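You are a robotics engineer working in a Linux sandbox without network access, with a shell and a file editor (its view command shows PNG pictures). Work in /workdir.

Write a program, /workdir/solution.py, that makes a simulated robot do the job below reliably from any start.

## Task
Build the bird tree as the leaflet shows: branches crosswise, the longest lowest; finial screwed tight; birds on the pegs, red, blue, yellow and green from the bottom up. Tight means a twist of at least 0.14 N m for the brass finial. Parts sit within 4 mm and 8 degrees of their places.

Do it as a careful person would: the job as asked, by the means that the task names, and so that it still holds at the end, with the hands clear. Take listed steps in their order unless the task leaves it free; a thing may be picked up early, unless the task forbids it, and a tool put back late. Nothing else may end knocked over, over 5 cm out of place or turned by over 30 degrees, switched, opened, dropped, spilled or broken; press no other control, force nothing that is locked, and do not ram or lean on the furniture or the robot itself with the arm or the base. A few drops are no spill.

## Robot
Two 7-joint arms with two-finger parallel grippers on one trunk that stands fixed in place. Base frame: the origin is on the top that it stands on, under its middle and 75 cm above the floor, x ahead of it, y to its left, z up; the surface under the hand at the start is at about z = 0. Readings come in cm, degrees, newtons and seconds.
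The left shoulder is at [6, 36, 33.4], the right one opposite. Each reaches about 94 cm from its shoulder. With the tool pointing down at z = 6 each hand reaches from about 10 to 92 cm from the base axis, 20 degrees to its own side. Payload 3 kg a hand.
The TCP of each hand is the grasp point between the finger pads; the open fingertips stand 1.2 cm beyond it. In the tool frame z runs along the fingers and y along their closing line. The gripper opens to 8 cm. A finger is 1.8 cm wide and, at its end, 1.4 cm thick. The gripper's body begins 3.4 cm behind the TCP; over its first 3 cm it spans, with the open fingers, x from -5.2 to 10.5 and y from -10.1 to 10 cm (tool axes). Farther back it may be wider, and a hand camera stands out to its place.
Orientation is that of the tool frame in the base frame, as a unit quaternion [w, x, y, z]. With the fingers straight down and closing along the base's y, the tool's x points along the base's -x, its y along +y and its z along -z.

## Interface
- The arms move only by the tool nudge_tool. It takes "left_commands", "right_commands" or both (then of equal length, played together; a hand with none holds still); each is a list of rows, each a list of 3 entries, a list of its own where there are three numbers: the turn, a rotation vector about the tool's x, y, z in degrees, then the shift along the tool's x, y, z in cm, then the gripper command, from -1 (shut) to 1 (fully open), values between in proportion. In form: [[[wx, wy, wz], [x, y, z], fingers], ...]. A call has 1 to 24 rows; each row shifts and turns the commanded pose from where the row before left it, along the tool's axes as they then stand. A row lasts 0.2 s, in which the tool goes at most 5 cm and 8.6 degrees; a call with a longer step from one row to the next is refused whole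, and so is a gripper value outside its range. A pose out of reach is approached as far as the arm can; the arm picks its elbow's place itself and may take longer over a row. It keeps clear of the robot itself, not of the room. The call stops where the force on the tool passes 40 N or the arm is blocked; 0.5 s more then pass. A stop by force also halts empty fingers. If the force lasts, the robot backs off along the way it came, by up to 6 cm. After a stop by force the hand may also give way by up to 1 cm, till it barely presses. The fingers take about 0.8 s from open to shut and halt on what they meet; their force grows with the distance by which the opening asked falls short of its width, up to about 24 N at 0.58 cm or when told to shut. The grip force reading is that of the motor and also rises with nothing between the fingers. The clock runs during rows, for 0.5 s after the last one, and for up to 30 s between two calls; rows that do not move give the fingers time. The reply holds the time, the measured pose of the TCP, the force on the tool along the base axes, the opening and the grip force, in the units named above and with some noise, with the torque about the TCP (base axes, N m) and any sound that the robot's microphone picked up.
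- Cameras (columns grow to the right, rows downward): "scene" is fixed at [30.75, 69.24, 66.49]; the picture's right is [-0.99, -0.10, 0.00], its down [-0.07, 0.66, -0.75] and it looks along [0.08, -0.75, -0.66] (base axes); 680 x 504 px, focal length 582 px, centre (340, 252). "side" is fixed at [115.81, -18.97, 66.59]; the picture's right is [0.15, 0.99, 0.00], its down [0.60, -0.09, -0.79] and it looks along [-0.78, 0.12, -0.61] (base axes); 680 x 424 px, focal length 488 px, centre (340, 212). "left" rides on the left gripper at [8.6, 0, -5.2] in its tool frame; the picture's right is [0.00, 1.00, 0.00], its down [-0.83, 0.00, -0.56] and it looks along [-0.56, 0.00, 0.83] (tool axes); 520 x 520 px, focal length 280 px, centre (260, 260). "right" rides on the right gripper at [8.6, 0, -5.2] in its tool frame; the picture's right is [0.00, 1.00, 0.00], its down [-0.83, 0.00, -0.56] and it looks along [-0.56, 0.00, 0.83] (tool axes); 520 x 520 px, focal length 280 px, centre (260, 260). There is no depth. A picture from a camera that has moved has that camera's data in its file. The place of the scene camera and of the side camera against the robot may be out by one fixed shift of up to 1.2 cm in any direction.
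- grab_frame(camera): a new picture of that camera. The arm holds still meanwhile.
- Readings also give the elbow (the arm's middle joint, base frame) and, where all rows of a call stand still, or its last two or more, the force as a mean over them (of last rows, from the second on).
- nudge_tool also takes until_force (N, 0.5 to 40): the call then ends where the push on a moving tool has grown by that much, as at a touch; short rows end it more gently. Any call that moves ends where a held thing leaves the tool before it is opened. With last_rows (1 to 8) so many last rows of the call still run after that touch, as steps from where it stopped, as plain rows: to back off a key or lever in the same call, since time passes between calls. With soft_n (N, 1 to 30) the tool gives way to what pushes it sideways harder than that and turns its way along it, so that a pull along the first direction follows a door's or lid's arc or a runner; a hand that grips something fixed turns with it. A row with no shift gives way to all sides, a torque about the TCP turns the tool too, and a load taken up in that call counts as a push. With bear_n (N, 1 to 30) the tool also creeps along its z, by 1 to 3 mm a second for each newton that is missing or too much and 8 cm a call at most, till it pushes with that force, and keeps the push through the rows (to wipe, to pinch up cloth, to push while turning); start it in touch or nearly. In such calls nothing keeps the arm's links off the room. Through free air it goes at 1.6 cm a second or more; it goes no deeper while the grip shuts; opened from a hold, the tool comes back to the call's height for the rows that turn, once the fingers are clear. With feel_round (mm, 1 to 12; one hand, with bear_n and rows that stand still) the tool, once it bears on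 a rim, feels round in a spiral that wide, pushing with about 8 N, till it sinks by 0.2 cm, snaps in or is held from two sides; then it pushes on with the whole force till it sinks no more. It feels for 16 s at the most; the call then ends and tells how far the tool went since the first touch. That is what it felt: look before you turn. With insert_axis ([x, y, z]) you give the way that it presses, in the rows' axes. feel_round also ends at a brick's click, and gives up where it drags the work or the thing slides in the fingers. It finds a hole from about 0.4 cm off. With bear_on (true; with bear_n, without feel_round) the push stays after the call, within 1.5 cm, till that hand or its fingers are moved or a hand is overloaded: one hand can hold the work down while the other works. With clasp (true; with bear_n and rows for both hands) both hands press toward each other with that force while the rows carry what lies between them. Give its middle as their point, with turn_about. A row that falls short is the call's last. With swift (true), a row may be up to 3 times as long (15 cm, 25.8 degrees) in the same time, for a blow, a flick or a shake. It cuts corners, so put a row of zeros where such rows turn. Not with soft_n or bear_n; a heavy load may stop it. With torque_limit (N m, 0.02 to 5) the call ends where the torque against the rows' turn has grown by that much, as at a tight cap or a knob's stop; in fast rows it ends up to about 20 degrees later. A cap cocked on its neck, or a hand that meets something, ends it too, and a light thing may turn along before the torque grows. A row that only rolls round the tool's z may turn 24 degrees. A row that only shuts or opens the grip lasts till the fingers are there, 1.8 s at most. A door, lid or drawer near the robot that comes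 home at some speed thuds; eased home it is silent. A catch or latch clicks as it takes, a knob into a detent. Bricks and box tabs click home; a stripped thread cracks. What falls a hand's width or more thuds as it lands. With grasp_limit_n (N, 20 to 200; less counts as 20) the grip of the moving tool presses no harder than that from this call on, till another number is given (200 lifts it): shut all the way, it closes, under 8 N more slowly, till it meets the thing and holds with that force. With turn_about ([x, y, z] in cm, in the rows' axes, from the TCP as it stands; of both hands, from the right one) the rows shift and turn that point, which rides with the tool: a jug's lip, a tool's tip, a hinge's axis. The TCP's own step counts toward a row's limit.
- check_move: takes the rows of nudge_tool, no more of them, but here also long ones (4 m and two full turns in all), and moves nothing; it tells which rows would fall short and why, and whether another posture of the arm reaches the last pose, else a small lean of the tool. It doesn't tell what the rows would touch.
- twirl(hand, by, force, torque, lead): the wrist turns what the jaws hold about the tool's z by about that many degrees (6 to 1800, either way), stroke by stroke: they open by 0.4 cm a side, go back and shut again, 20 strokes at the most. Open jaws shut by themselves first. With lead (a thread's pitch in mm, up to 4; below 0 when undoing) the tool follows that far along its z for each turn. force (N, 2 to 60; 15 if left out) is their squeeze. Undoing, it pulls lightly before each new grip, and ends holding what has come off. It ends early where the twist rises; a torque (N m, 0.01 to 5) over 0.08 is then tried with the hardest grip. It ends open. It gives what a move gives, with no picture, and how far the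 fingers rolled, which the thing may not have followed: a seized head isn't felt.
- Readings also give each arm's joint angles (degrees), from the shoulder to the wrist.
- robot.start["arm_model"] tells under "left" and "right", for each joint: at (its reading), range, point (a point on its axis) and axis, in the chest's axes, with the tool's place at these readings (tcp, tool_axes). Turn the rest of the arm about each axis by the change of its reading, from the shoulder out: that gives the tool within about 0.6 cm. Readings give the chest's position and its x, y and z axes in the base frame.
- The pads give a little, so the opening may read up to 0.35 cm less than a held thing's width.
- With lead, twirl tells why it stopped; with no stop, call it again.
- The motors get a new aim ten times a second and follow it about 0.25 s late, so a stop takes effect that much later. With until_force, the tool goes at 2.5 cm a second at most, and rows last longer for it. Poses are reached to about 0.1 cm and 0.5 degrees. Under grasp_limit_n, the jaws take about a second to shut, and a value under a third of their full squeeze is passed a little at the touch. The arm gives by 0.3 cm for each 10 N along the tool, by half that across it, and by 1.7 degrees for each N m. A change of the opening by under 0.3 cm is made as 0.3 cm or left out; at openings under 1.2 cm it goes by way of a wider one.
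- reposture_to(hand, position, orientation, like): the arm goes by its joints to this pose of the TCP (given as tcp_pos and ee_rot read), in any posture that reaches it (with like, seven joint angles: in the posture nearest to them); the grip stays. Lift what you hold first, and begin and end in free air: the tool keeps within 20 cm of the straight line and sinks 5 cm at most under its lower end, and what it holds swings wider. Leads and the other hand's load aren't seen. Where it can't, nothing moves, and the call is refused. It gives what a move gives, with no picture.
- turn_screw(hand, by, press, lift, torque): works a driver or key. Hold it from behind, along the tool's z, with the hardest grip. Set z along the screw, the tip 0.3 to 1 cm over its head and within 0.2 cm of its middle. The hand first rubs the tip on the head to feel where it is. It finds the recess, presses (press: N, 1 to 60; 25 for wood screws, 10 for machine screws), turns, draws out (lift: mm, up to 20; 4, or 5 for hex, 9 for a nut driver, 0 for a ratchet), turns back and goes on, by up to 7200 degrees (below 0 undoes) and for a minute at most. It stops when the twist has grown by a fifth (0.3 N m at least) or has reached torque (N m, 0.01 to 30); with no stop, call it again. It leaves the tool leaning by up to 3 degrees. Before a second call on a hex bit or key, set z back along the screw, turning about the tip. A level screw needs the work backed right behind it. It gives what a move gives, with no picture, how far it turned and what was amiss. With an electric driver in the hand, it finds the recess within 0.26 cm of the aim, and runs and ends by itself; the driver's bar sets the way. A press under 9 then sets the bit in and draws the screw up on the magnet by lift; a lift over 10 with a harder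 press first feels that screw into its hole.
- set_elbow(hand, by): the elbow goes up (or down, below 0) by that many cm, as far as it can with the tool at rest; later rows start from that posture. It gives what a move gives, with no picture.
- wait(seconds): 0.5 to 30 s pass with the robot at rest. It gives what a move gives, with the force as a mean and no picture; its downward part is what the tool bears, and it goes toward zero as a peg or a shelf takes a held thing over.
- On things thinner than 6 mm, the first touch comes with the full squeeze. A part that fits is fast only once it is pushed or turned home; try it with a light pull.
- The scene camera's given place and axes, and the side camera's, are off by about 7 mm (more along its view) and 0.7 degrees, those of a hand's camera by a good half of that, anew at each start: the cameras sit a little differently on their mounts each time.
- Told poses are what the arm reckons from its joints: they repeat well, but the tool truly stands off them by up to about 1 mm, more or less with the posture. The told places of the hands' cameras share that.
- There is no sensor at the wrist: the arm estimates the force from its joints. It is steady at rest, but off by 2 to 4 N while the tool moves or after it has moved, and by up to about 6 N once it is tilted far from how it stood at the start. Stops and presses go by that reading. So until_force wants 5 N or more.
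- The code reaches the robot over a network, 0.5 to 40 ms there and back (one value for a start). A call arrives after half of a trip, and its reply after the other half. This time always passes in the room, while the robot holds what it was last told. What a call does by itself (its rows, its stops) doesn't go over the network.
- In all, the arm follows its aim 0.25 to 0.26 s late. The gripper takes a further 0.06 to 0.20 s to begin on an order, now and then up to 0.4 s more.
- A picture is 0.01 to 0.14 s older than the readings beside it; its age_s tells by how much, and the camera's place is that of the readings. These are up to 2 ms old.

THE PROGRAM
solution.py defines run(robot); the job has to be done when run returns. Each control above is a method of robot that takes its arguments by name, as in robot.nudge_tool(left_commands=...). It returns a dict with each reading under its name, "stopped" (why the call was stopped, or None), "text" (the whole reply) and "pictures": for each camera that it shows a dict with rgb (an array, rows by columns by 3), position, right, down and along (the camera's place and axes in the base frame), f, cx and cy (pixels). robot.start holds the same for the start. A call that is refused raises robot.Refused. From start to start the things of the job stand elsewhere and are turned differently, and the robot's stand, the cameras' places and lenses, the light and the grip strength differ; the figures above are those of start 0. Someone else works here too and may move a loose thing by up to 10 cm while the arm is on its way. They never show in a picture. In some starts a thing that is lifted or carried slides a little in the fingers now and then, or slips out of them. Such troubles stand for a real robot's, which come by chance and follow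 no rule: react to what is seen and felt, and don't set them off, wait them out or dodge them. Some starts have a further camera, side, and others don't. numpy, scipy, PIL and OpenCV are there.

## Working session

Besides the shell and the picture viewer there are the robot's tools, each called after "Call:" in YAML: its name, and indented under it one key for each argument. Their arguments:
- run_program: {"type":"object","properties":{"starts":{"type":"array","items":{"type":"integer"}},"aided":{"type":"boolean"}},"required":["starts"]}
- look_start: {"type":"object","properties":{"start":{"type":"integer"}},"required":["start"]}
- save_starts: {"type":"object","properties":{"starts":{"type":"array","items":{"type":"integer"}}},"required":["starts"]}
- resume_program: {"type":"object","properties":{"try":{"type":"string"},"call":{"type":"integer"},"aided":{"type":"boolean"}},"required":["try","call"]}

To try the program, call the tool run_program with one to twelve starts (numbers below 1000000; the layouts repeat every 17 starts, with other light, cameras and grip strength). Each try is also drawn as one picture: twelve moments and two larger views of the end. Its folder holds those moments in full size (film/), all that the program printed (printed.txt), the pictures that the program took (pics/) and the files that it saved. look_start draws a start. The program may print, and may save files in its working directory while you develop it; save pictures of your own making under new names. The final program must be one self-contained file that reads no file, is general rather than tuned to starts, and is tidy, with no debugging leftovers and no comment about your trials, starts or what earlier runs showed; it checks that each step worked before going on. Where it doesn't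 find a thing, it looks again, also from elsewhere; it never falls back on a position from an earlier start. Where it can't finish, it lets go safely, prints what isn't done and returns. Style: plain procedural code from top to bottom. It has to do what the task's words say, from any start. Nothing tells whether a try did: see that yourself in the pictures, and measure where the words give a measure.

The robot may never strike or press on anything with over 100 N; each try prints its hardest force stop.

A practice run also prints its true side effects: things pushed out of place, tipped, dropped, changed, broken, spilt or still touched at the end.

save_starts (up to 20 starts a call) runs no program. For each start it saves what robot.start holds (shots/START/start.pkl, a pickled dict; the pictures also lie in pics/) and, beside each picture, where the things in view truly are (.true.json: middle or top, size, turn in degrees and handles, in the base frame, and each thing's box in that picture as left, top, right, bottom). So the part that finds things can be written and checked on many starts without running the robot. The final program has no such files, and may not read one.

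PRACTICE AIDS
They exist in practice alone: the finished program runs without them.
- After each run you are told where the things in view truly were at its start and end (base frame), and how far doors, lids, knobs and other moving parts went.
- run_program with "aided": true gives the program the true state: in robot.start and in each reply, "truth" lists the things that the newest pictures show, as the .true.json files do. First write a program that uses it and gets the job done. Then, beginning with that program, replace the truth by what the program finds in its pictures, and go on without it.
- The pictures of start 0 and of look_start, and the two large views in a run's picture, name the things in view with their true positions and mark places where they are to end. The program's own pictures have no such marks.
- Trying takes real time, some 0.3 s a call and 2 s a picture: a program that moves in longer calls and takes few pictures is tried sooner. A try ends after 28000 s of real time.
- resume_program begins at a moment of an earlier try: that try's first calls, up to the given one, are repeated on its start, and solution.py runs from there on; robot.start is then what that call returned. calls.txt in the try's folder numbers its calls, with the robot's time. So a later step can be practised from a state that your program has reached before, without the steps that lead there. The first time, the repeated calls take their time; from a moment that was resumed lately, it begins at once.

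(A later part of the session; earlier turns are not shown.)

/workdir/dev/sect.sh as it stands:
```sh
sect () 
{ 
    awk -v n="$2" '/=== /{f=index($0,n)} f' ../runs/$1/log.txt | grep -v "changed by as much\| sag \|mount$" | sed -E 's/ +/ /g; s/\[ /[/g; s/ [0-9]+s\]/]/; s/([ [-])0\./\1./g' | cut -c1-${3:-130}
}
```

Call:
run_program:
  starts: [68,81,55,58,61,62,53,59,65,67]

```text
start 68: the program ran to its end; ended at 1125 s after 657 calls; force stops 0; side effects: none; picture: runs/020_start68/film.png
truly, at the start (base frame, cm): square tree stem middle [53.5, -29.9, 2.5], turned -32.0 degrees; wooden spacer middle [48.6, 14.7, 1.4], turned -45.0 degrees; perching bird middle [26.1, 0.2, 3.1], turned 110.0 degrees; perching bird middle [22.8, 14.8, 3.1], turned 160.0 degrees; perching bird middle [9.6, 15.9, 3.1], turned 112.0 degrees; wooden spacer middle [33.2, 20.4, 2.8], turned -51.0 degrees; long branch middle [59.3, -20.6, 2.2], turned 135.0 degrees; perching bird middle [24.4, 5.9, 3.1], turned 135.0 degrees; longest branch middle [59.4, -28.3, 2.2], turned 135.0 degrees; wooden spacer middle [18.2, 25.0, 2.8], turned 161.0 degrees; perching bird middle [33.9, 12.1, 3.1], turned 51.0 degrees; perching bird middle [5.7, 11.4, 1.9], turned -58.0 degrees; perching bird middle [17.0, 9.3, 3.1], turned 124.0 degrees; wooden spacer middle [25.4, 31.3, 2.8], turned 140.0 degrees; shortest branch middle [58.2, 2.8, 1.0], turned 128.0 degrees; perching bird middle [31.8, 6.1, 3.1], turned 74.0 degrees
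truly, at the end (base frame, cm): square tree stem middle [42.1, -3.2, 11.8], turned 134.0 degrees; wooden spacer middle [42.1, -3.2, 5.6], turned -158.0 degrees; perching bird middle [34.7, 4.0, 10.0], turned 135.0 degrees; perching bird middle [48.9, -11.0, 10.0], turned 134.0 degrees; perching bird middle [48.3, 2.5, 14.2], turned 135.0 degrees; wooden spacer middle [42.1, -3.2, 9.8], turned -3.0 degrees; long branch middle [42.1, -3.2, 12.3], turned -137.0 degrees; perching bird middle [35.3, -9.5, 14.2], turned 135.0 degrees; longest branch middle [42.1, -3.2, 8.1], turned 134.0 degrees; wooden spacer middle [42.1, -3.2, 18.1], turned 54.0 degrees; perching bird middle [37.3, 1.1, 18.4], turned 136.0 degrees; perching bird middle [46.3, -8.0, 18.4], turned 134.0 degrees; perching bird middle [45.3, -0.1, 22.6], turned 135.0 degrees; wooden spacer middle [42.0, -3.1, 14.0], turned -176.0 degrees; shortest branch middle [42.1, -3.2, 20.7], turned -136.0 degrees; perching bird middle [38.4, -6.8, 22.6], turned 135.0 degrees
12 cm branch: it lies otherwise than it did
second yellow bird: the right arm fell short
second yellow bird: the right arm fell short
second yellow bird: there is no room to take it
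The bird tree is built.

start 81: the program ran to its end; ended at 1207 s after 695 calls; force stops 0; side effects: none; picture: runs/020_start81/film.png
truly, at the start (base frame, cm): square tree stem middle [53.5, -29.9, 2.5], turned -48.0 degrees; wooden spacer middle [36.8, 26.0, 1.6], turned -114.0 degrees; perching bird middle [34.0, 11.2, 3.1], turned -126.0 degrees; perching bird middle [24.0, 14.1, 3.1], turned 35.0 degrees; perching bird middle [12.3, 22.5, 3.1], turned -37.0 degrees; wooden spacer middle [47.0, 15.3, 1.4], turned 133.0 degrees; long branch middle [47.7, -15.6, 2.2], turned -133.0 degrees; perching bird middle [28.9, 7.6, 3.1], turned 146.0 degrees; longest branch middle [59.4, -28.3, 2.2], turned 135.0 degrees; wooden spacer middle [25.0, 20.1, 2.8], turned 29.0 degrees; perching bird middle [40.7, 20.0, 1.9], turned 18.0 degrees; perching bird middle [16.6, 17.4, 3.1], turned -155.0 degrees; perching bird middle [17.0, 9.3, 3.1], turned 124.0 degrees; wooden spacer middle [26.0, 36.3, 1.6], turned -34.0 degrees; shortest branch middle [66.4, -5.2, 1.8], turned 83.0 degrees; perching bird middle [19.3, -4.4, 1.4], turned -43.0 degrees
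truly, at the end (base frame, cm): square tree stem middle [42.0, -3.2, 11.8], turned 134.0 degrees; wooden spacer middle [42.0, -3.2, 9.8], turned -132.0 degrees; perching bird middle [34.6, 3.9, 10.0], turned 133.0 degrees; perching bird middle [49.0, -10.9, 10.0], turned 134.0 degrees; perching bird middle [48.0, 2.6, 14.2], turned 134.0 degrees; wooden spacer middle [42.0, -3.2, 5.6], turned 94.0 degrees; long branch middle [42.0, -3.2, 12.3], turned -136.0 degrees; perching bird middle [35.3, -9.6, 14.2], turned 135.0 degrees; longest branch middle [42.1, -3.2, 8.1], turned 134.0 degrees; wooden spacer middle [42.0, -3.2, 18.1], turned -15.0 degrees; perching bird middle [37.3, 1.1, 18.4], turned 135.0 degrees; perching bird middle [46.1, -8.2, 18.4], turned 134.0 degrees; perching bird middle [45.0, -0.2, 22.6], turned 135.0 degrees; wooden spacer middle [42.0, -3.2, 14.0], turned -21.0 degrees; shortest branch middle [41.9, -3.2, 20.7], turned 44.0 degrees; perching bird middle [38.2, -6.8, 22.6], turned 135.0 degrees
23 cm branch: the jaws closed to 0.1 cm instead of 1.8 cm
23 cm branch: it lies otherwise than it did
first red bird: it cannot go on as it is held
The bird tree is built.

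start 55: the program ran to its end; ended at 1021 s after 614 calls; force stops 0; side effects: none; picture: runs/020_start55/film.png
truly, at the start (base frame, cm): square tree stem middle [41.7, -44.0, 2.5], turned -83.0 degrees; wooden spacer middle [69.2, -9.5, 1.6], turned -99.0 degrees; perching bird middle [50.2, -1.1, 3.1], turned 39.0 degrees; perching bird middle [51.6, 9.3, 3.1], turned 115.0 degrees; perching bird middle [39.8, 15.0, 3.1], turned 39.0 degrees; wooden spacer middle [64.4, 5.1, 2.8], turned 4.0 degrees; long branch middle [52.3, -41.5, 2.2], turned 90.0 degrees; perching bird middle [55.9, 3.4, 3.1], turned 133.0 degrees; longest branch middle [47.0, -47.0, 2.2], turned 90.0 degrees; wooden spacer middle [68.1, 11.3, 1.6], turned 130.0 degrees; perching bird middle [41.9, 0.6, 3.1], turned 133.0 degrees; perching bird middle [57.9, 21.1, 3.1], turned 81.0 degrees; perching bird middle [34.2, 10.9, 1.9], turned -139.0 degrees; wooden spacer middle [49.1, 22.6, 2.8], turned 157.0 degrees; shortest branch middle [68.7, -23.0, 1.0], turned -100.0 degrees; perching bird middle [60.7, -2.6, 3.1], turned -31.0 degrees
truly, at the end (base frame, cm): square tree stem middle [52.5, -17.0, 11.8], turned -91.0 degrees; wooden spacer middle [52.5, -17.1, 18.1], turned -41.0 degrees; perching bird middle [52.5, -6.7, 10.0], turned 90.0 degrees; perching bird middle [51.7, -27.4, 10.0], turned 90.0 degrees; perching bird middle [43.3, -16.8, 14.2], turned 91.0 degrees; wooden spacer middle [52.5, -17.1, 14.0], turned -14.0 degrees; long branch middle [52.5, -17.0, 12.3], turned 179.0 degrees; perching bird middle [60.9, -17.3, 14.2], turned 90.0 degrees; longest branch middle [52.5, -17.0, 8.1], turned -92.0 degrees; wooden spacer middle [52.5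, -17.0, 9.8], turned 68.0 degrees; perching bird middle [51.9, -23.4, 18.4], turned 90.0 degrees; perching bird middle [52.2, -10.8, 18.4], turned 90.0 degrees; perching bird middle [56.9, -17.1, 22.6], turned 90.0 degrees; wooden spacer middle [52.6, -17.0, 5.6], turned 80.0 degrees; shortest branch middle [52.5, -17.1, 20.7], turned -1.0 degrees; perching bird middle [47.4, -17.0, 22.6], turned 89.0 degrees
The bird tree is built.

start 58: the program ran to its end; ended at 1155 s after 679 calls; force stops 0; side effects: none; picture: runs/020_start58/film.png
truly, at the start (base frame, cm): square tree stem middle [41.7, -44.0, 2.5], turned -95.0 degrees; wooden spacer middle [60.4, 4.8, 2.8], turned 113.0 degrees; perching bird middle [69.4, 7.0, 1.9], turned -51.0 degrees; perching bird middle [49.6, 9.0, 3.1], turned -99.0 degrees; perching bird middle [64.3, 23.3, 3.1], turned 165.0 degrees; wooden spacer middle [69.3, -10.0, 1.6], turned 86.0 degrees; long branch middle [52.3, -41.5, 2.2], turned 90.0 degrees; perching bird middle [60.6, -0.6, 3.1], turned -130.0 degrees; longest branch middle [47.0, -47.0, 2.2], turned 90.0 degrees; wooden spacer middle [55.1, 21.9, 2.8], turned -160.0 degrees; perching bird middle [36.7, 4.5, 1.9], turned 168.0 degrees; perching bird middle [57.4, 11.6, 3.1], turned 61.0 degrees; perching bird middle [34.0, 8.1, 1.7], turned -64.0 degrees; wooden spacer middle [44.3, 23.1, 2.8], turned 105.0 degrees; shortest branch middle [68.5, -37.9, 1.6], turned -64.0 degrees; perching bird middle [51.8, -3.1, 3.1], turned 29.0 degrees
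truly, at the end (base frame, cm): square tree stem middle [52.5, -17.0, 11.8], turned -90.0 degrees; wooden spacer middle [52.5, -17.0, 5.6], turned 19.0 degrees; perching bird middle [52.2, -6.7, 10.0], turned 92.0 degrees; perching bird middle [52.0, -27.3, 10.0], turned 90.0 degrees; perching bird middle [60.9, -17.0, 14.2], turned 92.0 degrees; wooden spacer middle [52.6, -17.0, 18.1], turned 144.0 degrees; long branch middle [52.5, -17.0, 12.3], turned 180.0 degrees; perching bird middle [43.4, -16.9, 14.2], turned 90.0 degrees; longest branch middle [52.5, -17.0, 8.1], turned -91.0 degrees; wooden spacer middle [52.6, -17.0, 9.8], turned 128.0 degrees; perching bird middle [52.1, -23.3, 18.4], turned 90.0 degrees; perching bird middle [52.1, -10.7, 18.4], turned 90.0 degrees; perching bird middle [56.9, -17.0, 22.6], turned 91.0 degrees; wooden spacer middle [52.5, -17.0, 14.0], turned 88.0 degrees; shortest branch middle [52.6, -17.0, 20.7], turned 0.0 degrees; perching bird middle [47.4, -17.0, 22.6], turned 88.0 degrees
23 cm branch: stopped (right hand): the held thing left the tool; the commanded pose is now the measured one
12 cm branch: there is no room to take it
The bird tree is built.

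start 61: the program ran to its end; ended at 369 s after 205 calls; force stops 0; side effects: none; picture: runs/020_start61/film.png
truly, at the start (base frame, cm): square tree stem middle [41.7, -44.0, 2.5], turned -93.0 degrees; wooden spacer middle [69.8, 5.1, 1.4], turned -79.0 degrees; perching bird middle [62.0, -1.0, 3.1], turned -25.0 degrees; perching bird middle [35.3, 17.8, 1.9], turned -65.0 degrees; perching bird middle [60.8, 12.2, 3.1], turned -146.0 degrees; wooden spacer middle [62.9, -12.5, 2.8], turned 11.0 degrees; long branch middle [52.3, -41.5, 2.2], turned 90.0 degrees; perching bird middle [47.1, 3.6, 3.1], turned 90.0 degrees; longest branch middle [47.0, -47.0, 2.2], turned 90.0 degrees; wooden spacer middle [67.5, 17.3, 1.6], turned -94.0 degrees; perching bird middle [70.2, 10.0, 1.1], turned -132.0 degrees; perching bird middle [54.3, 19.3, 3.1], turned -148.0 degrees; perching bird middle [49.9, 10.7, 3.1], turned 2.0 degrees; wooden spacer middle [46.9, 24.8, 2.8], turned 108.0 degrees; shortest branch middle [67.7, -45.1, 1.4], turned -91.0 degrees; perching bird middle [69.5, -4.8, 1.9], turned 65.0 degrees
truly, at the end (base frame, cm): square tree stem middle [52.5, -17.0, 11.8], turned -90.0 degrees; wooden spacer middle [52.5, -17.0, 5.6], turned -64.0 degrees; perching bird middle [62.0, -1.0, 3.1], turned -25.0 degrees; perching bird middle [35.3, 17.8, 1.9], turned -65.0 degrees; perching bird middle [60.8, 12.2, 3.1], turned -146.0 degrees; wooden spacer middle [62.9, -12.5, 2.8], turned 11.0 degrees; long branch middle [52.4, -34.5, 2.2], turned 90.0 degrees; perching bird middle [47.1, 3.6, 3.1], turned 90.0 degrees; longest branch middle [52.5, -17.0, 8.1], turned -90.0 degrees; wooden spacer middle [52.4, -17.0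, 9.8], turned -87.0 degrees; perching bird middle [70.2, 10.0, 1.1], turned -132.0 degrees; perching bird middle [54.3, 19.3, 3.1], turned -148.0 degrees; perching bird middle [49.9, 10.7, 3.1], turned 2.0 degrees; wooden spacer middle [46.9, 24.8, 2.8], turned 108.0 degrees; shortest branch middle [67.7, -45.1, 1.4], turned -91.0 degrees; perching bird middle [69.5, -4.8, 1.9], turned 65.0 degrees
20 cm branch: no free way for the right arm
20 cm branch: no free way for the right arm
20 cm branch: no free way for the right arm
20 cm branch: no free way for the right arm
20 cm branch: no free way for the right arm
20 cm branch: no free way for the right arm
20 cm branch: no free way for the right arm
20 cm branch: no free way for the right arm
20 cm branch: no free way for the right arm
20 cm branch: no free way for the right arm
20 cm branch: no free way for the right arm
20 cm branch: no free way for the right arm
20 cm branch: no free way for the right arm
20 cm branch: no free way for the right arm
20 cm branch: no free way for the right arm
20 cm branch: no free way for the right arm
20 cm branch: no free way for the right arm
20 cm branch: no free way for the right arm
20 cm branch: there is no room to put it down
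20 cm branch: there is no room to put it down
20 cm branch: there is no room to put it down
20 cm branch: there is no room to put it down
Giving up: the 20 cm branch could not be put on.
Not done: 20 cm branch, spacer 3, 15 cm branch, spacer 4, 12 cm branch, finial, first red bird, second red bird, first blue bird, second blue bird, first yellow bird, second yellow bird, first green bird, second green bird.

start 62: the program ran to its end; ended at 270 s after 150 calls; force stops 0; side effects: none; picture: runs/020_start62/film.png
truly, at the start (base frame, cm): square tree stem middle [41.7, -44.0, 2.5], turned -99.0 degrees; wooden spacer middle [67.7, 8.9, 1.4], turned -86.0 degrees; perching bird middle [43.6, -3.3, 3.1], turned 65.0 degrees; perching bird middle [51.6, 9.3, 3.1], turned 115.0 degrees; perching bird middle [65.8, 14.5, 3.1], turned -34.0 degrees; wooden spacer middle [36.2, 3.4, 2.0], turned 85.0 degrees; long branch middle [52.3, -41.5, 2.2], turned 90.0 degrees; perching bird middle [61.8, -6.7, 3.1], turned -5.0 degrees; longest branch middle [47.0, -47.0, 2.2], turned 90.0 degrees; wooden spacer middle [64.0, 23.3, 2.8], turned 151.0 degrees; perching bird middle [62.9, 1.4, 3.1], turned 24.0 degrees; perching bird middle [42.9, 25.6, 3.1], turned -69.0 degrees; perching bird middle [35.6, 12.4, 1.9], turned -84.0 degrees; wooden spacer middle [45.7, 19.2, 2.8], turned -6.0 degrees; shortest branch middle [33.9, -50.0, 1.0], turned 127.0 degrees; perching bird middle [52.0, 2.0, 3.1], turned 102.0 degrees
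truly, at the end (base frame, cm): square tree stem middle [52.5, -17.0, 11.8], turned 90.0 degrees; wooden spacer middle [52.5, -17.1, 5.6], turned -128.0 degrees; perching bird middle [43.6, -3.3, 3.1], turned 65.0 degrees; perching bird middle [51.6, 9.3, 3.1], turned 115.0 degrees; perching bird middle [65.8, 14.5, 3.1], turned -34.0 degrees; wooden spacer middle [35.7, 3.6, 1.4], turned 90.0 degrees; long branch middle [52.3, -41.5, 2.2], turned 90.0 degrees; perching bird middle [61.8, -6.7, 3.1], turned -5.0 degrees; longest branch middle [47.0, -47.0, 2.2], turned 90.0 degrees; wooden spacer middle [64.0, 23.3, 2.8], turned 151.0 degrees; perching bird middle [62.9, 1.4, 3.1], turned 24.0 degrees; perching bird middle [42.9, 25.6, 3.1], turned -69.0 degrees; perching bird middle [35.6, 12.4, 1.9], turned -84.0 degrees; wooden spacer middle [45.7, 19.2, 2.8], turned -6.0 degrees; shortest branch middle [33.9, -50.0, 1.0], turned 127.0 degrees; perching bird middle [52.0, 2.0, 3.1], turned 102.0 degrees
stem: it would not go on
spacer 1: stopped in row 2 (left hand): the arm was blocked; the commanded pose is now the measured one
spacer 1: no free way for the left arm
spacer 1: no free way for the left arm
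spacer 1: no free way for the left arm
spacer 1: no free way for the left arm
spacer 1: no free way for the left arm
spacer 1: no free way for the left arm
spacer 1: no free way for the left arm
spacer 1: no free way for the left arm
spacer 1: no free way for the left arm
spacer 1: no free way for the left arm
spacer 1: no free way for the left arm
spacer 1: no free way for the left arm
spacer 1: no free way for the left arm
spacer 1: no free way for the left arm
spacer 1: no free way for the left arm
spacer 1: no free way for the left arm
spacer 1: no free way for the left arm
spacer 1: no free way for the left arm
spacer 1: no free way for the left arm
spacer 1: no free way for the left arm
spacer 1: no free way for the left arm
Giving up: the spacer 1 could not be put on.
The left arm stays where it is: no free way for the left arm.
Not done: spacer 1, 23 cm branch, spacer 2, 20 cm branch, spacer 3, 15 cm branch, spacer 4, 12 cm branch, finial, first red bird, second red bird, first blue bird, second blue bird, first yellow bird, second yellow bird, first green bird, second green bird.

start 53: the program ran to its end; ended at 903 s after 494 calls; force stops 0; side effects: none; picture: runs/020_start53/film.png
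truly, at the start (base frame, cm): square tree stem middle [41.7, -44.0, 2.5], turned -87.0 degrees; wooden spacer middle [59.5, -1.9, 2.8], turned -103.0 degrees; perching bird middle [34.2, 4.4, 1.1], turned 93.0 degrees; perching bird middle [51.6, 9.3, 3.1], turned 115.0 degrees; perching bird middle [70.6, 15.2, 1.1], turned -107.0 degrees; wooden spacer middle [64.6, 6.0, 2.8], turned -10.0 degrees; long branch middle [52.3, -41.5, 2.2], turned 90.0 degrees; perching bird middle [48.6, 2.2, 3.1], turned -8.0 degrees; longest branch middle [47.0, -47.0, 2.2], turned 90.0 degrees; wooden spacer middle [39.8, 21.9, 2.8], turned -14.0 degrees; perching bird middle [69.4, -3.7, 1.9], turned -17.0 degrees; perching bird middle [50.1, 19.2, 3.1], turned 134.0 degrees; perching bird middle [37.6, 8.1, 1.9], turned -165.0 degrees; wooden spacer middle [44.1, 11.7, 2.8], turned 26.0 degrees; shortest branch middle [67.8, -40.4, 1.9], turned -169.0 degrees; perching bird middle [61.9, -11.6, 3.1], turned -107.0 degrees
truly, at the end (base frame, cm): square tree stem middle [52.5, -17.0, 11.8], turned -90.0 degrees; wooden spacer middle [52.5, -17.0, 5.6], turned -57.0 degrees; perching bird middle [52.5, -23.0, 9.5], turned -167.0 degrees; perching bird middle [51.6, 9.3, 3.1], turned 115.0 degrees; perching bird middle [70.6, 15.2, 1.1], turned -107.0 degrees; wooden spacer middle [52.5, -16.9, 14.0], turned -71.0 degrees; long branch middle [52.6, -17.0, 12.3], turned 0.0 degrees; perching bird middle [48.6, 2.2, 3.1], turned -8.0 degrees; longest branch middle [52.5, -17.0, 8.1], turned -90.0 degrees; wooden spacer middle [52.6, -16.9, 18.1], turned -43.0 degrees; perching bird middle [69.4, -3.7, 1.9], turned -17.0 degrees; perching bird middle [50.1, 19.2, 3.1],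 turned 134.0 degrees; perching bird middle [37.6, 8.1, 1.9], turned -165.0 degrees; wooden spacer middle [52.5, -17.0, 9.8], turned -71.0 degrees; shortest branch middle [52.5, -16.9, 20.7], turned -180.0 degrees; perching bird middle [61.9, -11.6, 3.1], turned -107.0 degrees
first red bird: it is not where it was
first red bird: it is not seen in its place
Giving up: the first red bird was not found.
Not done: first red bird, second red bird, first blue bird, second blue bird, first yellow bird, second yellow bird, first green bird, second green bird.

start 59: the program ran to its end; ended at 1124 s after 654 calls; force stops 0; side effects: none; picture: runs/020_start59/film.png
truly, at the start (base frame, cm): square tree stem middle [41.7, -44.0, 2.5], turned -102.0 degrees; wooden spacer middle [65.2, -5.1, 2.8], turned -163.0 degrees; perching bird middle [67.4, -11.1, 1.9], turned 37.0 degrees; perching bird middle [36.5, 9.1, 1.9], turned 129.0 degrees; perching bird middle [52.3, 24.7, 3.1], turned -172.0 degrees; wooden spacer middle [65.8, 0.8, 2.8], turned -80.0 degrees; long branch middle [52.3, -41.5, 2.2], turned 90.0 degrees; perching bird middle [59.7, -1.7, 3.1], turned -102.0 degrees; longest branch middle [47.0, -47.0, 2.2], turned 90.0 degrees; wooden spacer middle [61.9, 15.0, 2.8], turned -156.0 degrees; perching bird middle [43.7, 3.3, 3.1], turned 41.0 degrees; perching bird middle [63.0, 22.2, 3.1], turned 112.0 degrees; perching bird middle [43.6, 9.6, 3.1], turned 79.0 degrees; wooden spacer middle [56.4, 18.7, 2.8], turned 86.0 degrees; shortest branch middle [65.8, -28.1, 2.2], turned 145.0 degrees; perching bird middle [57.1, 9.5, 3.1], turned -69.0 degrees
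truly, at the end (base frame, cm): square tree stem middle [52.5, -16.9, 11.8], turned -90.0 degrees; wooden spacer middle [52.5, -16.9, 14.0], turned -165.0 degrees; perching bird middle [52.1, -27.3, 10.0], turned 92.0 degrees; perching bird middle [52.2, -6.6, 10.0], turned 90.0 degrees; perching bird middle [43.3, -17.0, 14.2], turned 91.0 degrees; wooden spacer middle [52.5, -16.9, 18.1], turned -112.0 degrees; long branch middle [52.5, -17.0, 12.3], turned -180.0 degrees; perching bird middle [60.9, -17.0, 14.2], turned 90.0 degrees; longest branch middle [52.5, -17.0, 8.1], turned -91.0 degrees; wooden spacer middle [52.5, -17.0, 9.8], turned -96.0 degrees; perching bird middle [52.1, -10.4, 18.4], turned 89.0 degrees; perching bird middle [52.1, -23.3, 18.4], turned 89.0 degrees; perching bird middle [56.9, -16.9, 22.6], turned 90.0 degrees; wooden spacer middle [52.5, -17.0, 5.6], turned 35.0 degrees; shortest branch middle [52.5, -16.9, 20.7], turned -180.0 degrees; perching bird middle [47.3, -16.9, 22.6], turned 90.0 degrees
12 cm branch: it lies otherwise than it did
The bird tree is built.

start 65: the program ran to its end; ended at 1213 s after 697 calls; force stops 0; side effects: none; picture: runs/020_start65/film.png
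truly, at the start (base frame, cm): square tree stem middle [41.7, -44.0, 2.5], turned -102.0 degrees; wooden spacer middle [59.4, -3.7, 2.8], turned -9.0 degrees; perching bird middle [45.8, -0.9, 3.1], turned 85.0 degrees; perching bird middle [52.1, 7.3, 3.1], turned -45.0 degrees; perching bird middle [49.5, 21.6, 3.1], turned 121.0 degrees; wooden spacer middle [63.8, 7.3, 2.8], turned 98.0 degrees; long branch middle [52.3, -41.5, 2.2], turned 90.0 degrees; perching bird middle [70.2, -3.2, 1.9], turned -140.0 degrees; longest branch middle [47.0, -47.0, 2.2], turned 90.0 degrees; wooden spacer middle [63.4, 17.5, 2.8], turned -11.0 degrees; perching bird middle [70.8, 2.5, 1.9], turned -75.0 degrees; perching bird middle [56.4, 19.7, 3.1], turned -127.0 degrees; perching bird middle [33.0, 7.0, 1.6], turned -83.0 degrees; wooden spacer middle [62.8, 24.6, 2.8], turned 155.0 degrees; shortest branch middle [65.3, -30.7, 2.2], turned -59.0 degrees; perching bird middle [71.1, -13.7, 1.6], turned 97.0 degrees
truly, at the end (base frame, cm): square tree stem middle [52.6, -17.0, 11.8], turned -91.0 degrees; wooden spacer middle [52.5, -17.0, 5.6], turned -43.0 degrees; perching bird middle [52.3, -6.6, 10.0], turned 90.0 degrees; perching bird middle [51.8, -27.2, 10.0], turned 91.0 degrees; perching bird middle [43.4, -16.5, 14.2], turned 88.0 degrees; wooden spacer middle [52.6, -16.9, 18.1], turned 59.0 degrees; long branch middle [52.6, -16.9, 12.3], turned 178.0 degrees; perching bird middle [61.0, -17.3, 14.2], turned 90.0 degrees; longest branch middle [52.5, -16.9, 8.1], turned -92.0 degrees; wooden spacer middle [52.5, -17.0, 9.8], turned 48.0 degrees; perching bird middle [51.9, -23.3, 18.4], turned 89.0 degrees; perching bird middle [52.5, -10.6, 18.4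], turned 89.0 degrees; perching bird middle [47.4, -16.9, 22.6], turned 91.0 degrees; wooden spacer middle [52.6, -16.9, 14.0], turned 91.0 degrees; shortest branch middle [52.7, -16.9, 20.7], turned -1.0 degrees; perching bird middle [57.1, -17.0, 22.6], turned 90.0 degrees
The bird tree is built.

start 67: the program ran to its end; ended at 1475 s after 940 calls; force stops 0; side effects: none; picture: runs/020_start67/film.png
truly, at the start (base frame, cm): square tree stem middle [41.7, -44.0, 2.5], turned -82.0 degrees; wooden spacer middle [40.1, -1.7, 2.8], turned -174.0 degrees; perching bird middle [70.4, -13.2, 1.4], turned 63.0 degrees; perching bird middle [33.4, 13.5, 1.9], turned 133.0 degrees; perching bird middle [67.6, 13.5, 1.9], turned 159.0 degrees; wooden spacer middle [62.5, 3.8, 2.8], turned -179.0 degrees; long branch middle [52.3, -41.5, 2.2], turned 90.0 degrees; perching bird middle [58.4, -1.6, 3.1], turned -95.0 degrees; longest branch middle [47.0, -47.0, 2.2], turned 90.0 degrees; wooden spacer middle [59.0, 23.8, 2.8], turned -23.0 degrees; perching bird middle [67.7, 0.2, 1.9], turned 41.0 degrees; perching bird middle [70.1, 24.8, 1.7], turned 91.0 degrees; perching bird middle [35.2, 8.1, 1.9], turned -65.0 degrees; wooden spacer middle [48.9, 20.2, 2.8], turned 85.0 degrees; shortest branch middle [70.2, -44.0, 1.0], turned 74.0 degrees; perching bird middle [56.6, 3.2, 3.1], turned 172.0 degrees
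truly, at the end (base frame, cm): square tree stem middle [52.5, -16.9, 11.8], turned -90.0 degrees; wooden spacer middle [52.5, -16.9, 18.1], turned -142.0 degrees; perching bird middle [52.3, -6.6, 10.0], turned 90.0 degrees; perching bird middle [52.1, -27.2, 10.0], turned 90.0 degrees; perching bird middle [60.9, -17.1, 14.2], turned 91.0 degrees; wooden spacer middle [52.5, -17.0, 9.8], turned 179.0 degrees; long branch middle [52.6, -16.9, 12.3], turned -1.0 degrees; perching bird middle [43.3, -16.9, 14.2], turned 91.0 degrees; longest branch middle [52.6, -16.9, 8.1], turned -91.0 degrees; wooden spacer middle [52.6, -16.9, 14.0], turned -115.0 degrees; perching bird middle [52.1, -23.3, 18.4], turned 91.0 degrees; perching bird middle [52.3, -10.4, 18.4], turned 90.0 degrees; perching bird middle [47.3, -16.8, 22.6], turned 91.0 degrees; wooden spacer middle [52.5, -17.0, 5.6], turned 23.0 degrees; shortest branch middle [52.6, -16.8, 20.7], turned 0.0 degrees; perching bird middle [56.9, -16.9, 22.6], turned 90.0 degrees
stem: it lies otherwise than it did
stem: it would not go on
stem: it cannot go on as it is held
stem: it would not go on
second blue bird: the jaws closed to 2.9 cm instead of 3.5 cm
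first yellow bird: it lies otherwise than it did
The bird tree is built.
```

```bash
cd /workdir/dev; . ./sect.sh; sect 020_start61 "20 cm" 150 | head -14; echo; sect 020_start62 "=== spacer 1" 170 | head -12; echo; sect 020_start53 "first red" 150 | head -40; ls ../runs/020_start61/ck | sort -n | tail -3 | tr '\n' ' '
```

```text
[190] === 20 cm branch [-.24 -24.48 1.21] lean 1 real 552
[190] grasp right w1.8 g1.0 (-.2 -21.8 2.9 h-90 t-20 r1) [1s]
[196] refit 20 cm branch q0.31/0.31 LOST 
[196] find [('20 cm branch', '[-.18 -17.4 1.22] ')] [.68, .26, .0, .0] [1s]
[196] grasp right w1.8 g1.0 (-.2 -20.1 2.9 h-90 t-10 r0) [0s]
[198] feel (-.2 -20.1 2.9 h-90 t-10 r0) short .00 off [-.03 -.02 .03] F [.1, .0, -1.1] w3.6
[201] in hand q0.65 w1.67 d[-.02 -.02 .06] r[.8 1.79 .2 ] 
[201] seat (-2.8 -.2 13.1 h-179 t-8 r1) drop 7.0
[201] SETBACK 20 cm branch: no free way for the right arm
[201] seat (2.7 -.1 13.1 h1 t-8 r1) drop 7.0
[201] SETBACK 20 cm branch: no free way for the right arm
[201] seat (-2.8 -.2 13.1 h-179 t-8 r1) drop 7.0
[201] SETBACK 20 cm branch: no free way for the right arm
[201] seat (2.7 -.1 13.1 h1 t-8 r1) drop 7.0

[104] === spacer 1 [16.73 26.1 1.33] lean 89 real 320
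[104] grasp left w3.0 g0.3 (15.4 26.0 1.9 h4 t24 r0) [1s]
[110] refit spacer 1 q0.75/0.75 moved [.07 .01 .15] rot 0 
[110] grasp left w3.0 g0.3 (15.8 26.0 1.6 h4 t9 r0) [1s]
[112] feel (15.8 26.0 1.6 h4 t9 r0) short .00 off [-.03 -.03 -.01] F [1.3, .3, 1.4] w3.57
[115] in hand q0.65 w2.72 d[.09 .03 .19] r[-.05 .86 .79] 
[115] seat (-.3 -.1 6.1 h30 t-82 r1) drop 5.0
[120] in hand q0.73 w2.72 d[-.01 . .02] r[.11 .2 -.12] 
[120] mate q0.33 d[. . .] r[. . .] 
[120] seat (-.3 -.1 6.1 h30 t-81 r1) drop 5.0
[124] feel (-.3 -.1 22.1 h30 t-81 r1) short .00 off [-.04 -.03 -.05] F [-1.1, 3.3, .2] w2.72
[125] in hand q0.69 w2.72 d[-.01 -. . ] r[.1 . .08] 

[341] === first red bird [-16.61 20.71 1.31] lean 93 real 1419
[341] grasp left w3.7 g5.5 (-18.4 21.3 1.8 h-100 t-25 r-3) [12s]
[347] refit first red bird q0.77/0.77 moved [-.03 .06 .33] rot 2 
[347] grasp left w3.7 g5.5 (-18.5 21.3 2.1 h-100 t-25 r-4) [9s]
[350] feel (-18.5 21.3 2.1 h-100 t-25 r-4) short .00 off [. .02 .01] F [-.4, .7, 2.5] w5.53
[353] in hand q0.76 w3.65 d[.06 .09 .14] r[.11 -.29 .51] 
[353] seat None
[353] put_down
[358] feel (10.7 22.7 3.6 h-130 t-52 r-4) short .20 off [.11 .1 .12] F [1.1, 2.6, 4.8] w3.65
[360] put_down done None 
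[360] grasp left w2.8 g0.3 (10.6 22.0 3.8 h141 t5 r10) [1s]
[366] refit first red bird q0.00/0.00 LOST 
[366] find [('first red bird', 'no')] [.61, .4] [1s]
[366] SETBACK first red bird: it is not where it was
[366] search
[375] find [('first red bird', '[7.45 16.98 2.47] ')] [.66, .55] [2s]
[375] search done None 
[375] grasp right w2.8 g5.7 (6.7 18.3 3.2 h-57 t-47 r4) [2s]
[380] refit first red bird q0.66/0.77 moved [-.03 .04 .38] rot 33 
[380] grasp right w3.5 g2.4 (5.7 18.6 3.3 h-48 t-35 r-7) [1s]
[382] feel (5.7 18.6 3.3 h-48 t-35 r-7) short .00 off [.02 -.06 -.02] F [.3, .9, .3] w4.6
[385] in hand q0.67 w3.27 d[.05 -.05 .09] r[-1.37 .38 .92] 
[385] seat (-.3 -11.1 10.5 h-83 t60 r-8) drop .0
[391] in hand q0.64 w3.27 d[-.03 . .03] r[-.35 -1.12 .26] 
[391] mate q0.58 d[-.04 .12 -.02] r[.07 -.19 -.96] 
[391] seat (-.5 -11.0 10.5 h-83 t59 r-9) drop .0
[395] feel (-.5 -11.0 10.5 h-83 t59 r-9) short .00 off [.06 .01 -.06] F [-.4, 4.0, 1.7] w3.27
[396] in hand q0.63 w3.27 d[.02 -.01 -.02] r[.29 -.81 .1 ] 
[402] mate q0.52 d[.06 -.06 -.01] r[-.39 .14 .05] 
[402] seated False q0.11 d[.28 .07 -.01] r[.5 2.03 -2.05] 
[404] mate q0.53 d[-.01 .05 -.09] r[.34 -.12 -.08] 
[404] seated False q0.11 d[-.13 .14 .08] r[-.53 .58 -1.48] 
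[406] mate q0.59 d[-.03 -.01 .1 ] r[.65 -.18 -.21] 
[406] seated False q0.10 d[.11 .14 .34] r[-.67 .66 -.29] 
[409] mate q0.57 d[.05 .02 -.15] r[-.64 1.02 .38] 
[409] seated False q0.14 d[-.04 .17 .03] r[-.31 .7 -1.22] 
[412] mate q0.50 d[.03 -.02 .12] r[-.1 -.21 -.09] 
[412] seated False q0.18 d[-.41 .11 -.17] r[.17 -.62 -.97] 
[412] SETBACK first red bird: it is not seen in its place
[412] search
170.pkl 190.pkl 201.pkl 
```

```bash
cd /workdir; ls; wc -l src/*.py; cat src/a_base.py src/b_shapes.py
```

```text
dev
mk.sh
pics
runs
shots
solution.py
src
start0
   107 src/a_base.py
   145 src/b_shapes.py
   324 src/c_arm.py
   111 src/d_see.py
   205 src/e_fit.py
   102 src/f_survey.py
   230 src/g_find.py
   363 src/h_plan.py
   486 src/i_act.py
  2073 total
"""Builds the bird tree: stem, spacers and branches, finial, birds.

Lengths are in cm and angles in degrees. A pose is a 4 x 4 matrix in the base frame.
Each part is found by fitting its shape to the hand cameras' pictures, carried along
paths checked against a model of the table, and looked at again once it is in place.
"""
from itertools import product
from types import SimpleNamespace

import cv2
import numpy as np
from numpy.linalg import inv, norm
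from scipy import ndimage
from scipy.sparse.csgraph import dijkstra
from scipy.spatial import ConvexHull
from scipy.spatial.transform import Rotation

HANDS = ("left", "right")
job = SimpleNamespace()


class Setback(Exception):
    """A step did not work as planned; the caller looks again and retries."""


class Failure(Exception):
    """The job cannot be finished."""


# ---------------------------------------------------------------- geometry

def shift(x=0.0, y=0.0, z=0.0):
    pose = np.eye(4)
    pose[:3, 3] = x, y, z
    return pose


def spin(vector):
    """The pose that turns by a rotation vector."""
    pose = np.eye(4)
    pose[:3, :3] = Rotation.from_rotvec(vector, degrees=True).as_matrix()
    return pose


def turn(axis, angle):
    return spin([angle * (axis == name) for name in "xyz"])


def apply(pose, points):
    return points @ np.swapaxes(pose[..., :3, :3], -1, -2) + pose[..., None, :3, 3]


def moved(pose, offset):
    return shift(*offset) @ pose


def rotation_between(a, b):
    """The rotation vector from pose a to pose b, in a's axes."""
    relative = np.swapaxes(a[..., :3, :3], -1, -2) @ b[..., :3, :3]
    return Rotation.from_matrix(relative).as_rotvec(degrees=True)


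def heading_of(vector):
    return np.degrees(np.arctan2(vector[1], vector[0]))


def lean_of(pose):
    return np.degrees(np.arccos(np.clip(pose[..., 2, 2], -1, 1)))


def pointing(heading, tilt=0.0):
    """The tool's turn when its camera looks toward a heading; a positive tilt lowers the camera."""
    return turn("z", heading) @ turn("y", 180 - tilt)


def block(low, high, frame=np.eye(4), rounding=0.0):
    """An obstacle: a box between two corners in a frame, with rounded edges."""
    low, high = np.array(low, float), np.array(high, float)
    return frame @ shift(*(low + high) / 2), (high - low) / 2 - rounding, rounding


def ball(centre, radius):
    return shift(*centre), np.zeros(3), radius


def skin(box, spacing):
    """Points spread over the faces of a box."""
    frame, half = box[0], box[1] + box[2]
    ticks = [np.linspace(-h, h, int(np.ceil(2 * h / spacing)) + 1) for h in half]
    points = np.array(list(product(*ticks)))
    return apply(frame, points[(np.abs(points) > half - 1e-6).any(1)])


def gaps(points, boxes):
    """The distance of each point to the nearest of some boxes, below zero inside one."""
    points = points.astype(np.float32)
    nearest = np.full(points.shape[:-1], 50, np.float32)
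    for frame, half, rounding in boxes:
        frame = inv(frame).astype(np.float32)
        beyond = np.abs(points @ frame[:3, :3].T + frame[:3, 3]) - half.astype(np.float32)
        x, y, z = np.moveaxis(beyond, -1, 0)
        outside = np.sqrt(np.maximum(x, 0) ** 2 + np.maximum(y, 0) ** 2 + np.maximum(z, 0) ** 2)
        inside = np.minimum(np.maximum(np.maximum(x, y), z), 0)
        nearest = np.minimum(nearest, outside + inside - rounding)
    return nearest


# ---------------------------------------------------------------- the shapes of the kit

BOARD_TOP, BOARD_HALF = 1.2, (13.5, 44.0)
BASE_TOP, BASE_HALF, STEM_FOOT = 4.0, 5.5, 1.8
STEM_WOOD, STEM_LENGTH = 19.2, 20.0
SPACER_HEIGHT, BRANCH_THICKNESS, PEG_HEIGHT = 3.2, 1.0, 0.85
BRANCH_LENGTHS = (23.0, 20.0, 15.0, 12.0)
BIRD_COLOURS, ROUND_KINDS = ("red", "blue", "yellow", "green"), ("spacer", "finial")


def lathe(profile, frame=np.eye(4), sides=20):
    """The corners of a turned piece, given as (radius, height) pairs."""
    angles = (np.arange(sides) + 0.5) * 2 * np.pi / sides
    return apply(frame, np.array([(r * np.cos(a), r * np.sin(a), z) for r, z in profile for a in angles]))


def egg(radii, frame, rings=11):
    angles = np.linspace(0.1, np.pi - 0.1, rings)
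    return apply(frame, lathe(zip(np.sin(angles), np.cos(angles)), sides=2 * rings) * radii)


def brick(low, high, frame=np.eye(4)):
    return apply(frame, np.array(list(product(*zip(low, high))), float))


def square(half, z):
    return lathe([(half * np.sqrt(2), z)], sides=4)


def edge_samples(start, end, facing, other_facing, piece):
    length = norm(end - start)
    count = int(np.ceil(length / (0.25 + 0.02 * length)))
    return [(*(start + (end - start) * (k + 0.5) / count), *((end - start) / count), *facing, *other_facing, piece)
            for k in range(count)]


def make_shape(pieces, rims=(), stressed=(), bore=0.0, **more):
    """A shape of convex pieces, with points along their edges and along the rims of its holes.

    The edges of the stressed pieces count for more in a fit.
    """
    planes, samples = [], []
    for piece, corners in enumerate(pieces):
        hull = ConvexHull(corners)
        planes.append(np.unique(hull.equations.round(4), axis=0))
        for face, side in product(range(len(hull.simplices)), range(3)):
            other = hull.neighbors[face, side]
            facing, other_facing = hull.equations[[face, other], :3]
            if other > face and facing @ other_facing < 0.9999:
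                samples += edge_samples(*corners[np.delete(hull.simplices[face], side)], facing, other_facing, piece)
    for corners, up in rims:
        for start, end in zip(corners, np.roll(corners, 1, 0)):
            samples += edge_samples(start, end, (0, 0, up), (0, 0, up), -1)
    samples = np.array(samples)
    keep = np.ones(len(samples), bool)
    for (piece, walls), sign in product(enumerate(planes), (0.03, -0.03)):
        beside = samples[:, :3] + sign * (samples[:, 6:9] - samples[:, 9:12])
        keep &= (samples[:, 12] == piece) | (samples[:, 12] < 0) | ((beside @ walls[:, :3].T + walls[:, 3]).max(1) > 0)
    point, run, facing, other_facing, piece = np.split(samples[keep], [3, 6, 9, 12], 1)
    crease = ((facing * other_facing).sum(1) < 0.6) | (piece[:, 0] < 0)
    return SimpleNamespace(pieces=pieces, corners=np.vstack(pieces), planes=planes, point=point, run=run, facing=facing,
                           other_facing=other_facing, piece=piece[:, 0], crease=crease,
                           stress=np.where(np.isin(piece[:, 0], stressed), 5, 1), bore=bore, **more)


def base_shape():
    return make_shape([brick((-BASE_HALF, -BASE_HALF, BASE_TOP - 0.01), (BASE_HALF, BASE_HALF, BASE_TOP))],
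                      [(square(0.63, BASE_TOP), 1)], middle=np.array([0, 0, BASE_TOP]), outline=(BASE_HALF, BASE_HALF))


def stem_shape():
    """Its frame is at the lower end, z along it."""
    wood = brick((-0.58, -0.58, 0.02), (0.58, 0.58, STEM_WOOD - 0.02))
    stud = lathe([(0.25, STEM_WOOD), (0.25, STEM_LENGTH)], sides=12)
    return make_shape([wood, stud], stressed=[1], middle=np.array([0, 0, 9.6]), outline=(9.0, 0.65),
                      boxes=[block((-0.6, -0.6, 0), (0.6, 0.6, STEM_LENGTH))])


def spacer_shape():
    return make_shape([lathe([(1.5, 0), (1.5, SPACER_HEIGHT)])],
                      [(lathe([(0.93, 0)]), -1), (lathe([(0.93, SPACER_HEIGHT)]), 1)], bore=0.93,
                      middle=np.array([0, 0, 1.6]), outline=(0, 1.6),
                      boxes=[block((-1.5, -1.5, -0.1), (1.5, 1.5, 3.3), rounding=0.9)])


def branch_shape(length):
    """Its frame is under the hub, x along it."""
    half, top = length / 2, BRANCH_THICKNESS
    corners = [shift(x * (half - 0.6), y * 0.3) for x, y in product((-1, 1), repeat=2)]
    pegs = [shift(side * (half - 1.1), 0, top) for side in (-1, 1)]
    pieces = [np.vstack([lathe([(0.59, 0.02), (0.59, top - 0.02)], corner, 16) for corner in corners]),
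              brick((-1.39, -1.39, 0.02), (1.39, 1.39, top - 0.02))]
    pieces += [lathe([(0.18, 0), (0.18, PEG_HEIGHT - 0.15), (0.08, PEG_HEIGHT)], peg, 12) for peg in pegs]
    boxes = [block((-half, -0.9, 0), (half, 0.9, top)), block((-1.4, -1.4, 0), (1.4, 1.4, top))]
    boxes += [block((-0.25, -0.25, 0), (0.25, 0.25, PEG_HEIGHT), peg) for peg in pegs]
    return make_shape(pieces, [(square(0.65, top), 1), (square(0.65, 0), -1)], [2, 3], middle=np.array([0, 0, 0.5]),
                      outline=(half - 0.9, 0.95), boxes=boxes, pegs=pegs)


def finial_shape():
    return make_shape([lathe([(1.21, 0), (1.21, 1.58), (0.62, 2.54), (0.02, 3.03)], sides=24)],
                      middle=np.array([0, 0, 1.2]), outline=(0, 1.25),
                      boxes=[block((-1.25, -1.25, -0.2), (1.25, 1.25, 3.0), rounding=0.9)])


def bird_shape():
    """Its frame is under the foot, x where the beak points."""
    tail = (0, -0.52, -0.13), (1.6, 0.52, 0.13), shift(-2.1, 0, 2.21) @ turn("y", 35)
    body = [(1.4 * np.sqrt(1 - ((z - 1.1) / 1.7) ** 2), z) for z in np.arange(0, 2.8, 0.3)]
    pieces = [lathe(body, sides=24), egg((0.87, 0.87, 0.88), shift(0.3, 0, 2.84), 13), brick(*tail),
              lathe([(0.27, -0.6), (0.01, 0)], shift(1.78, 0, 2.85) @ turn("y", 90), 10)]
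    pieces += [egg((0.96, 0.22, 0.61), shift(-0.19, side * 1.26, 1.41) @ turn("y", 22), 9) for side in (-1, 1)]
    boxes = [block((-1.4, -1.4, -0.25), (1.4, 1.4, 2.6), rounding=1.25), ball((0.3, 0, 2.84), 0.87), block(*tail)]
    return make_shape(pieces, middle=np.array([0, 0, 1.5]), outline=(0, 1.45), boxes=boxes)


def kit():
    """All parts in the order in which they go on, each with the level of the tree that it belongs to."""
    def part(name, kind, shape, level):
        return SimpleNamespace(name=name, kind=kind, shape=shape, level=level, pose=None, hand=None, built=False,
                               cramped=False, last_place=job.site[:3, 3])

    spacer, bird = spacer_shape(), bird_shape()
    parts = [part("stem", "stem", stem_shape(), 0)]
    for level, length in enumerate(BRANCH_LENGTHS):
        parts += [part("spacer %d" % (level + 1), "spacer", spacer, level),
                  part("%d cm branch" % length, "branch", branch_shape(length), level)]
    parts.append(part("finial", "finial", finial_shape(), 4))
    for (level, colour), which in product(enumerate(BIRD_COLOURS), ("first", "second")):
        parts.append(part("%s %s bird" % (which, colour), colour, bird, level))
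    return parts


def furniture(site):
    """The board, the base between its cleats, and the two rests for the stem."""
    (x, y), half, cleat = BOARD_HALF, BASE_HALF, BASE_HALF + 1
    return [block((-x, -y, -1), (x, y, BOARD_TOP), site), block((-half, -half, 0), (half, half, BASE_TOP), site),
            block((-cleat, -2.8, 0), (cleat, 2.8, 2.3), site), block((-2.8, -cleat, 0), (2.8, cleat, 2.3), site),
            block((-12.6, -33.5, 0), (-9, -32.5, 1.9), site), block((-12.6, -20.9, 0), (-9, -19.9, 1.9), site)]


def part_boxes(part, pose):
    return [(pose @ frame, half, rounding) for frame, half, rounding in part.shape.boxes]
```

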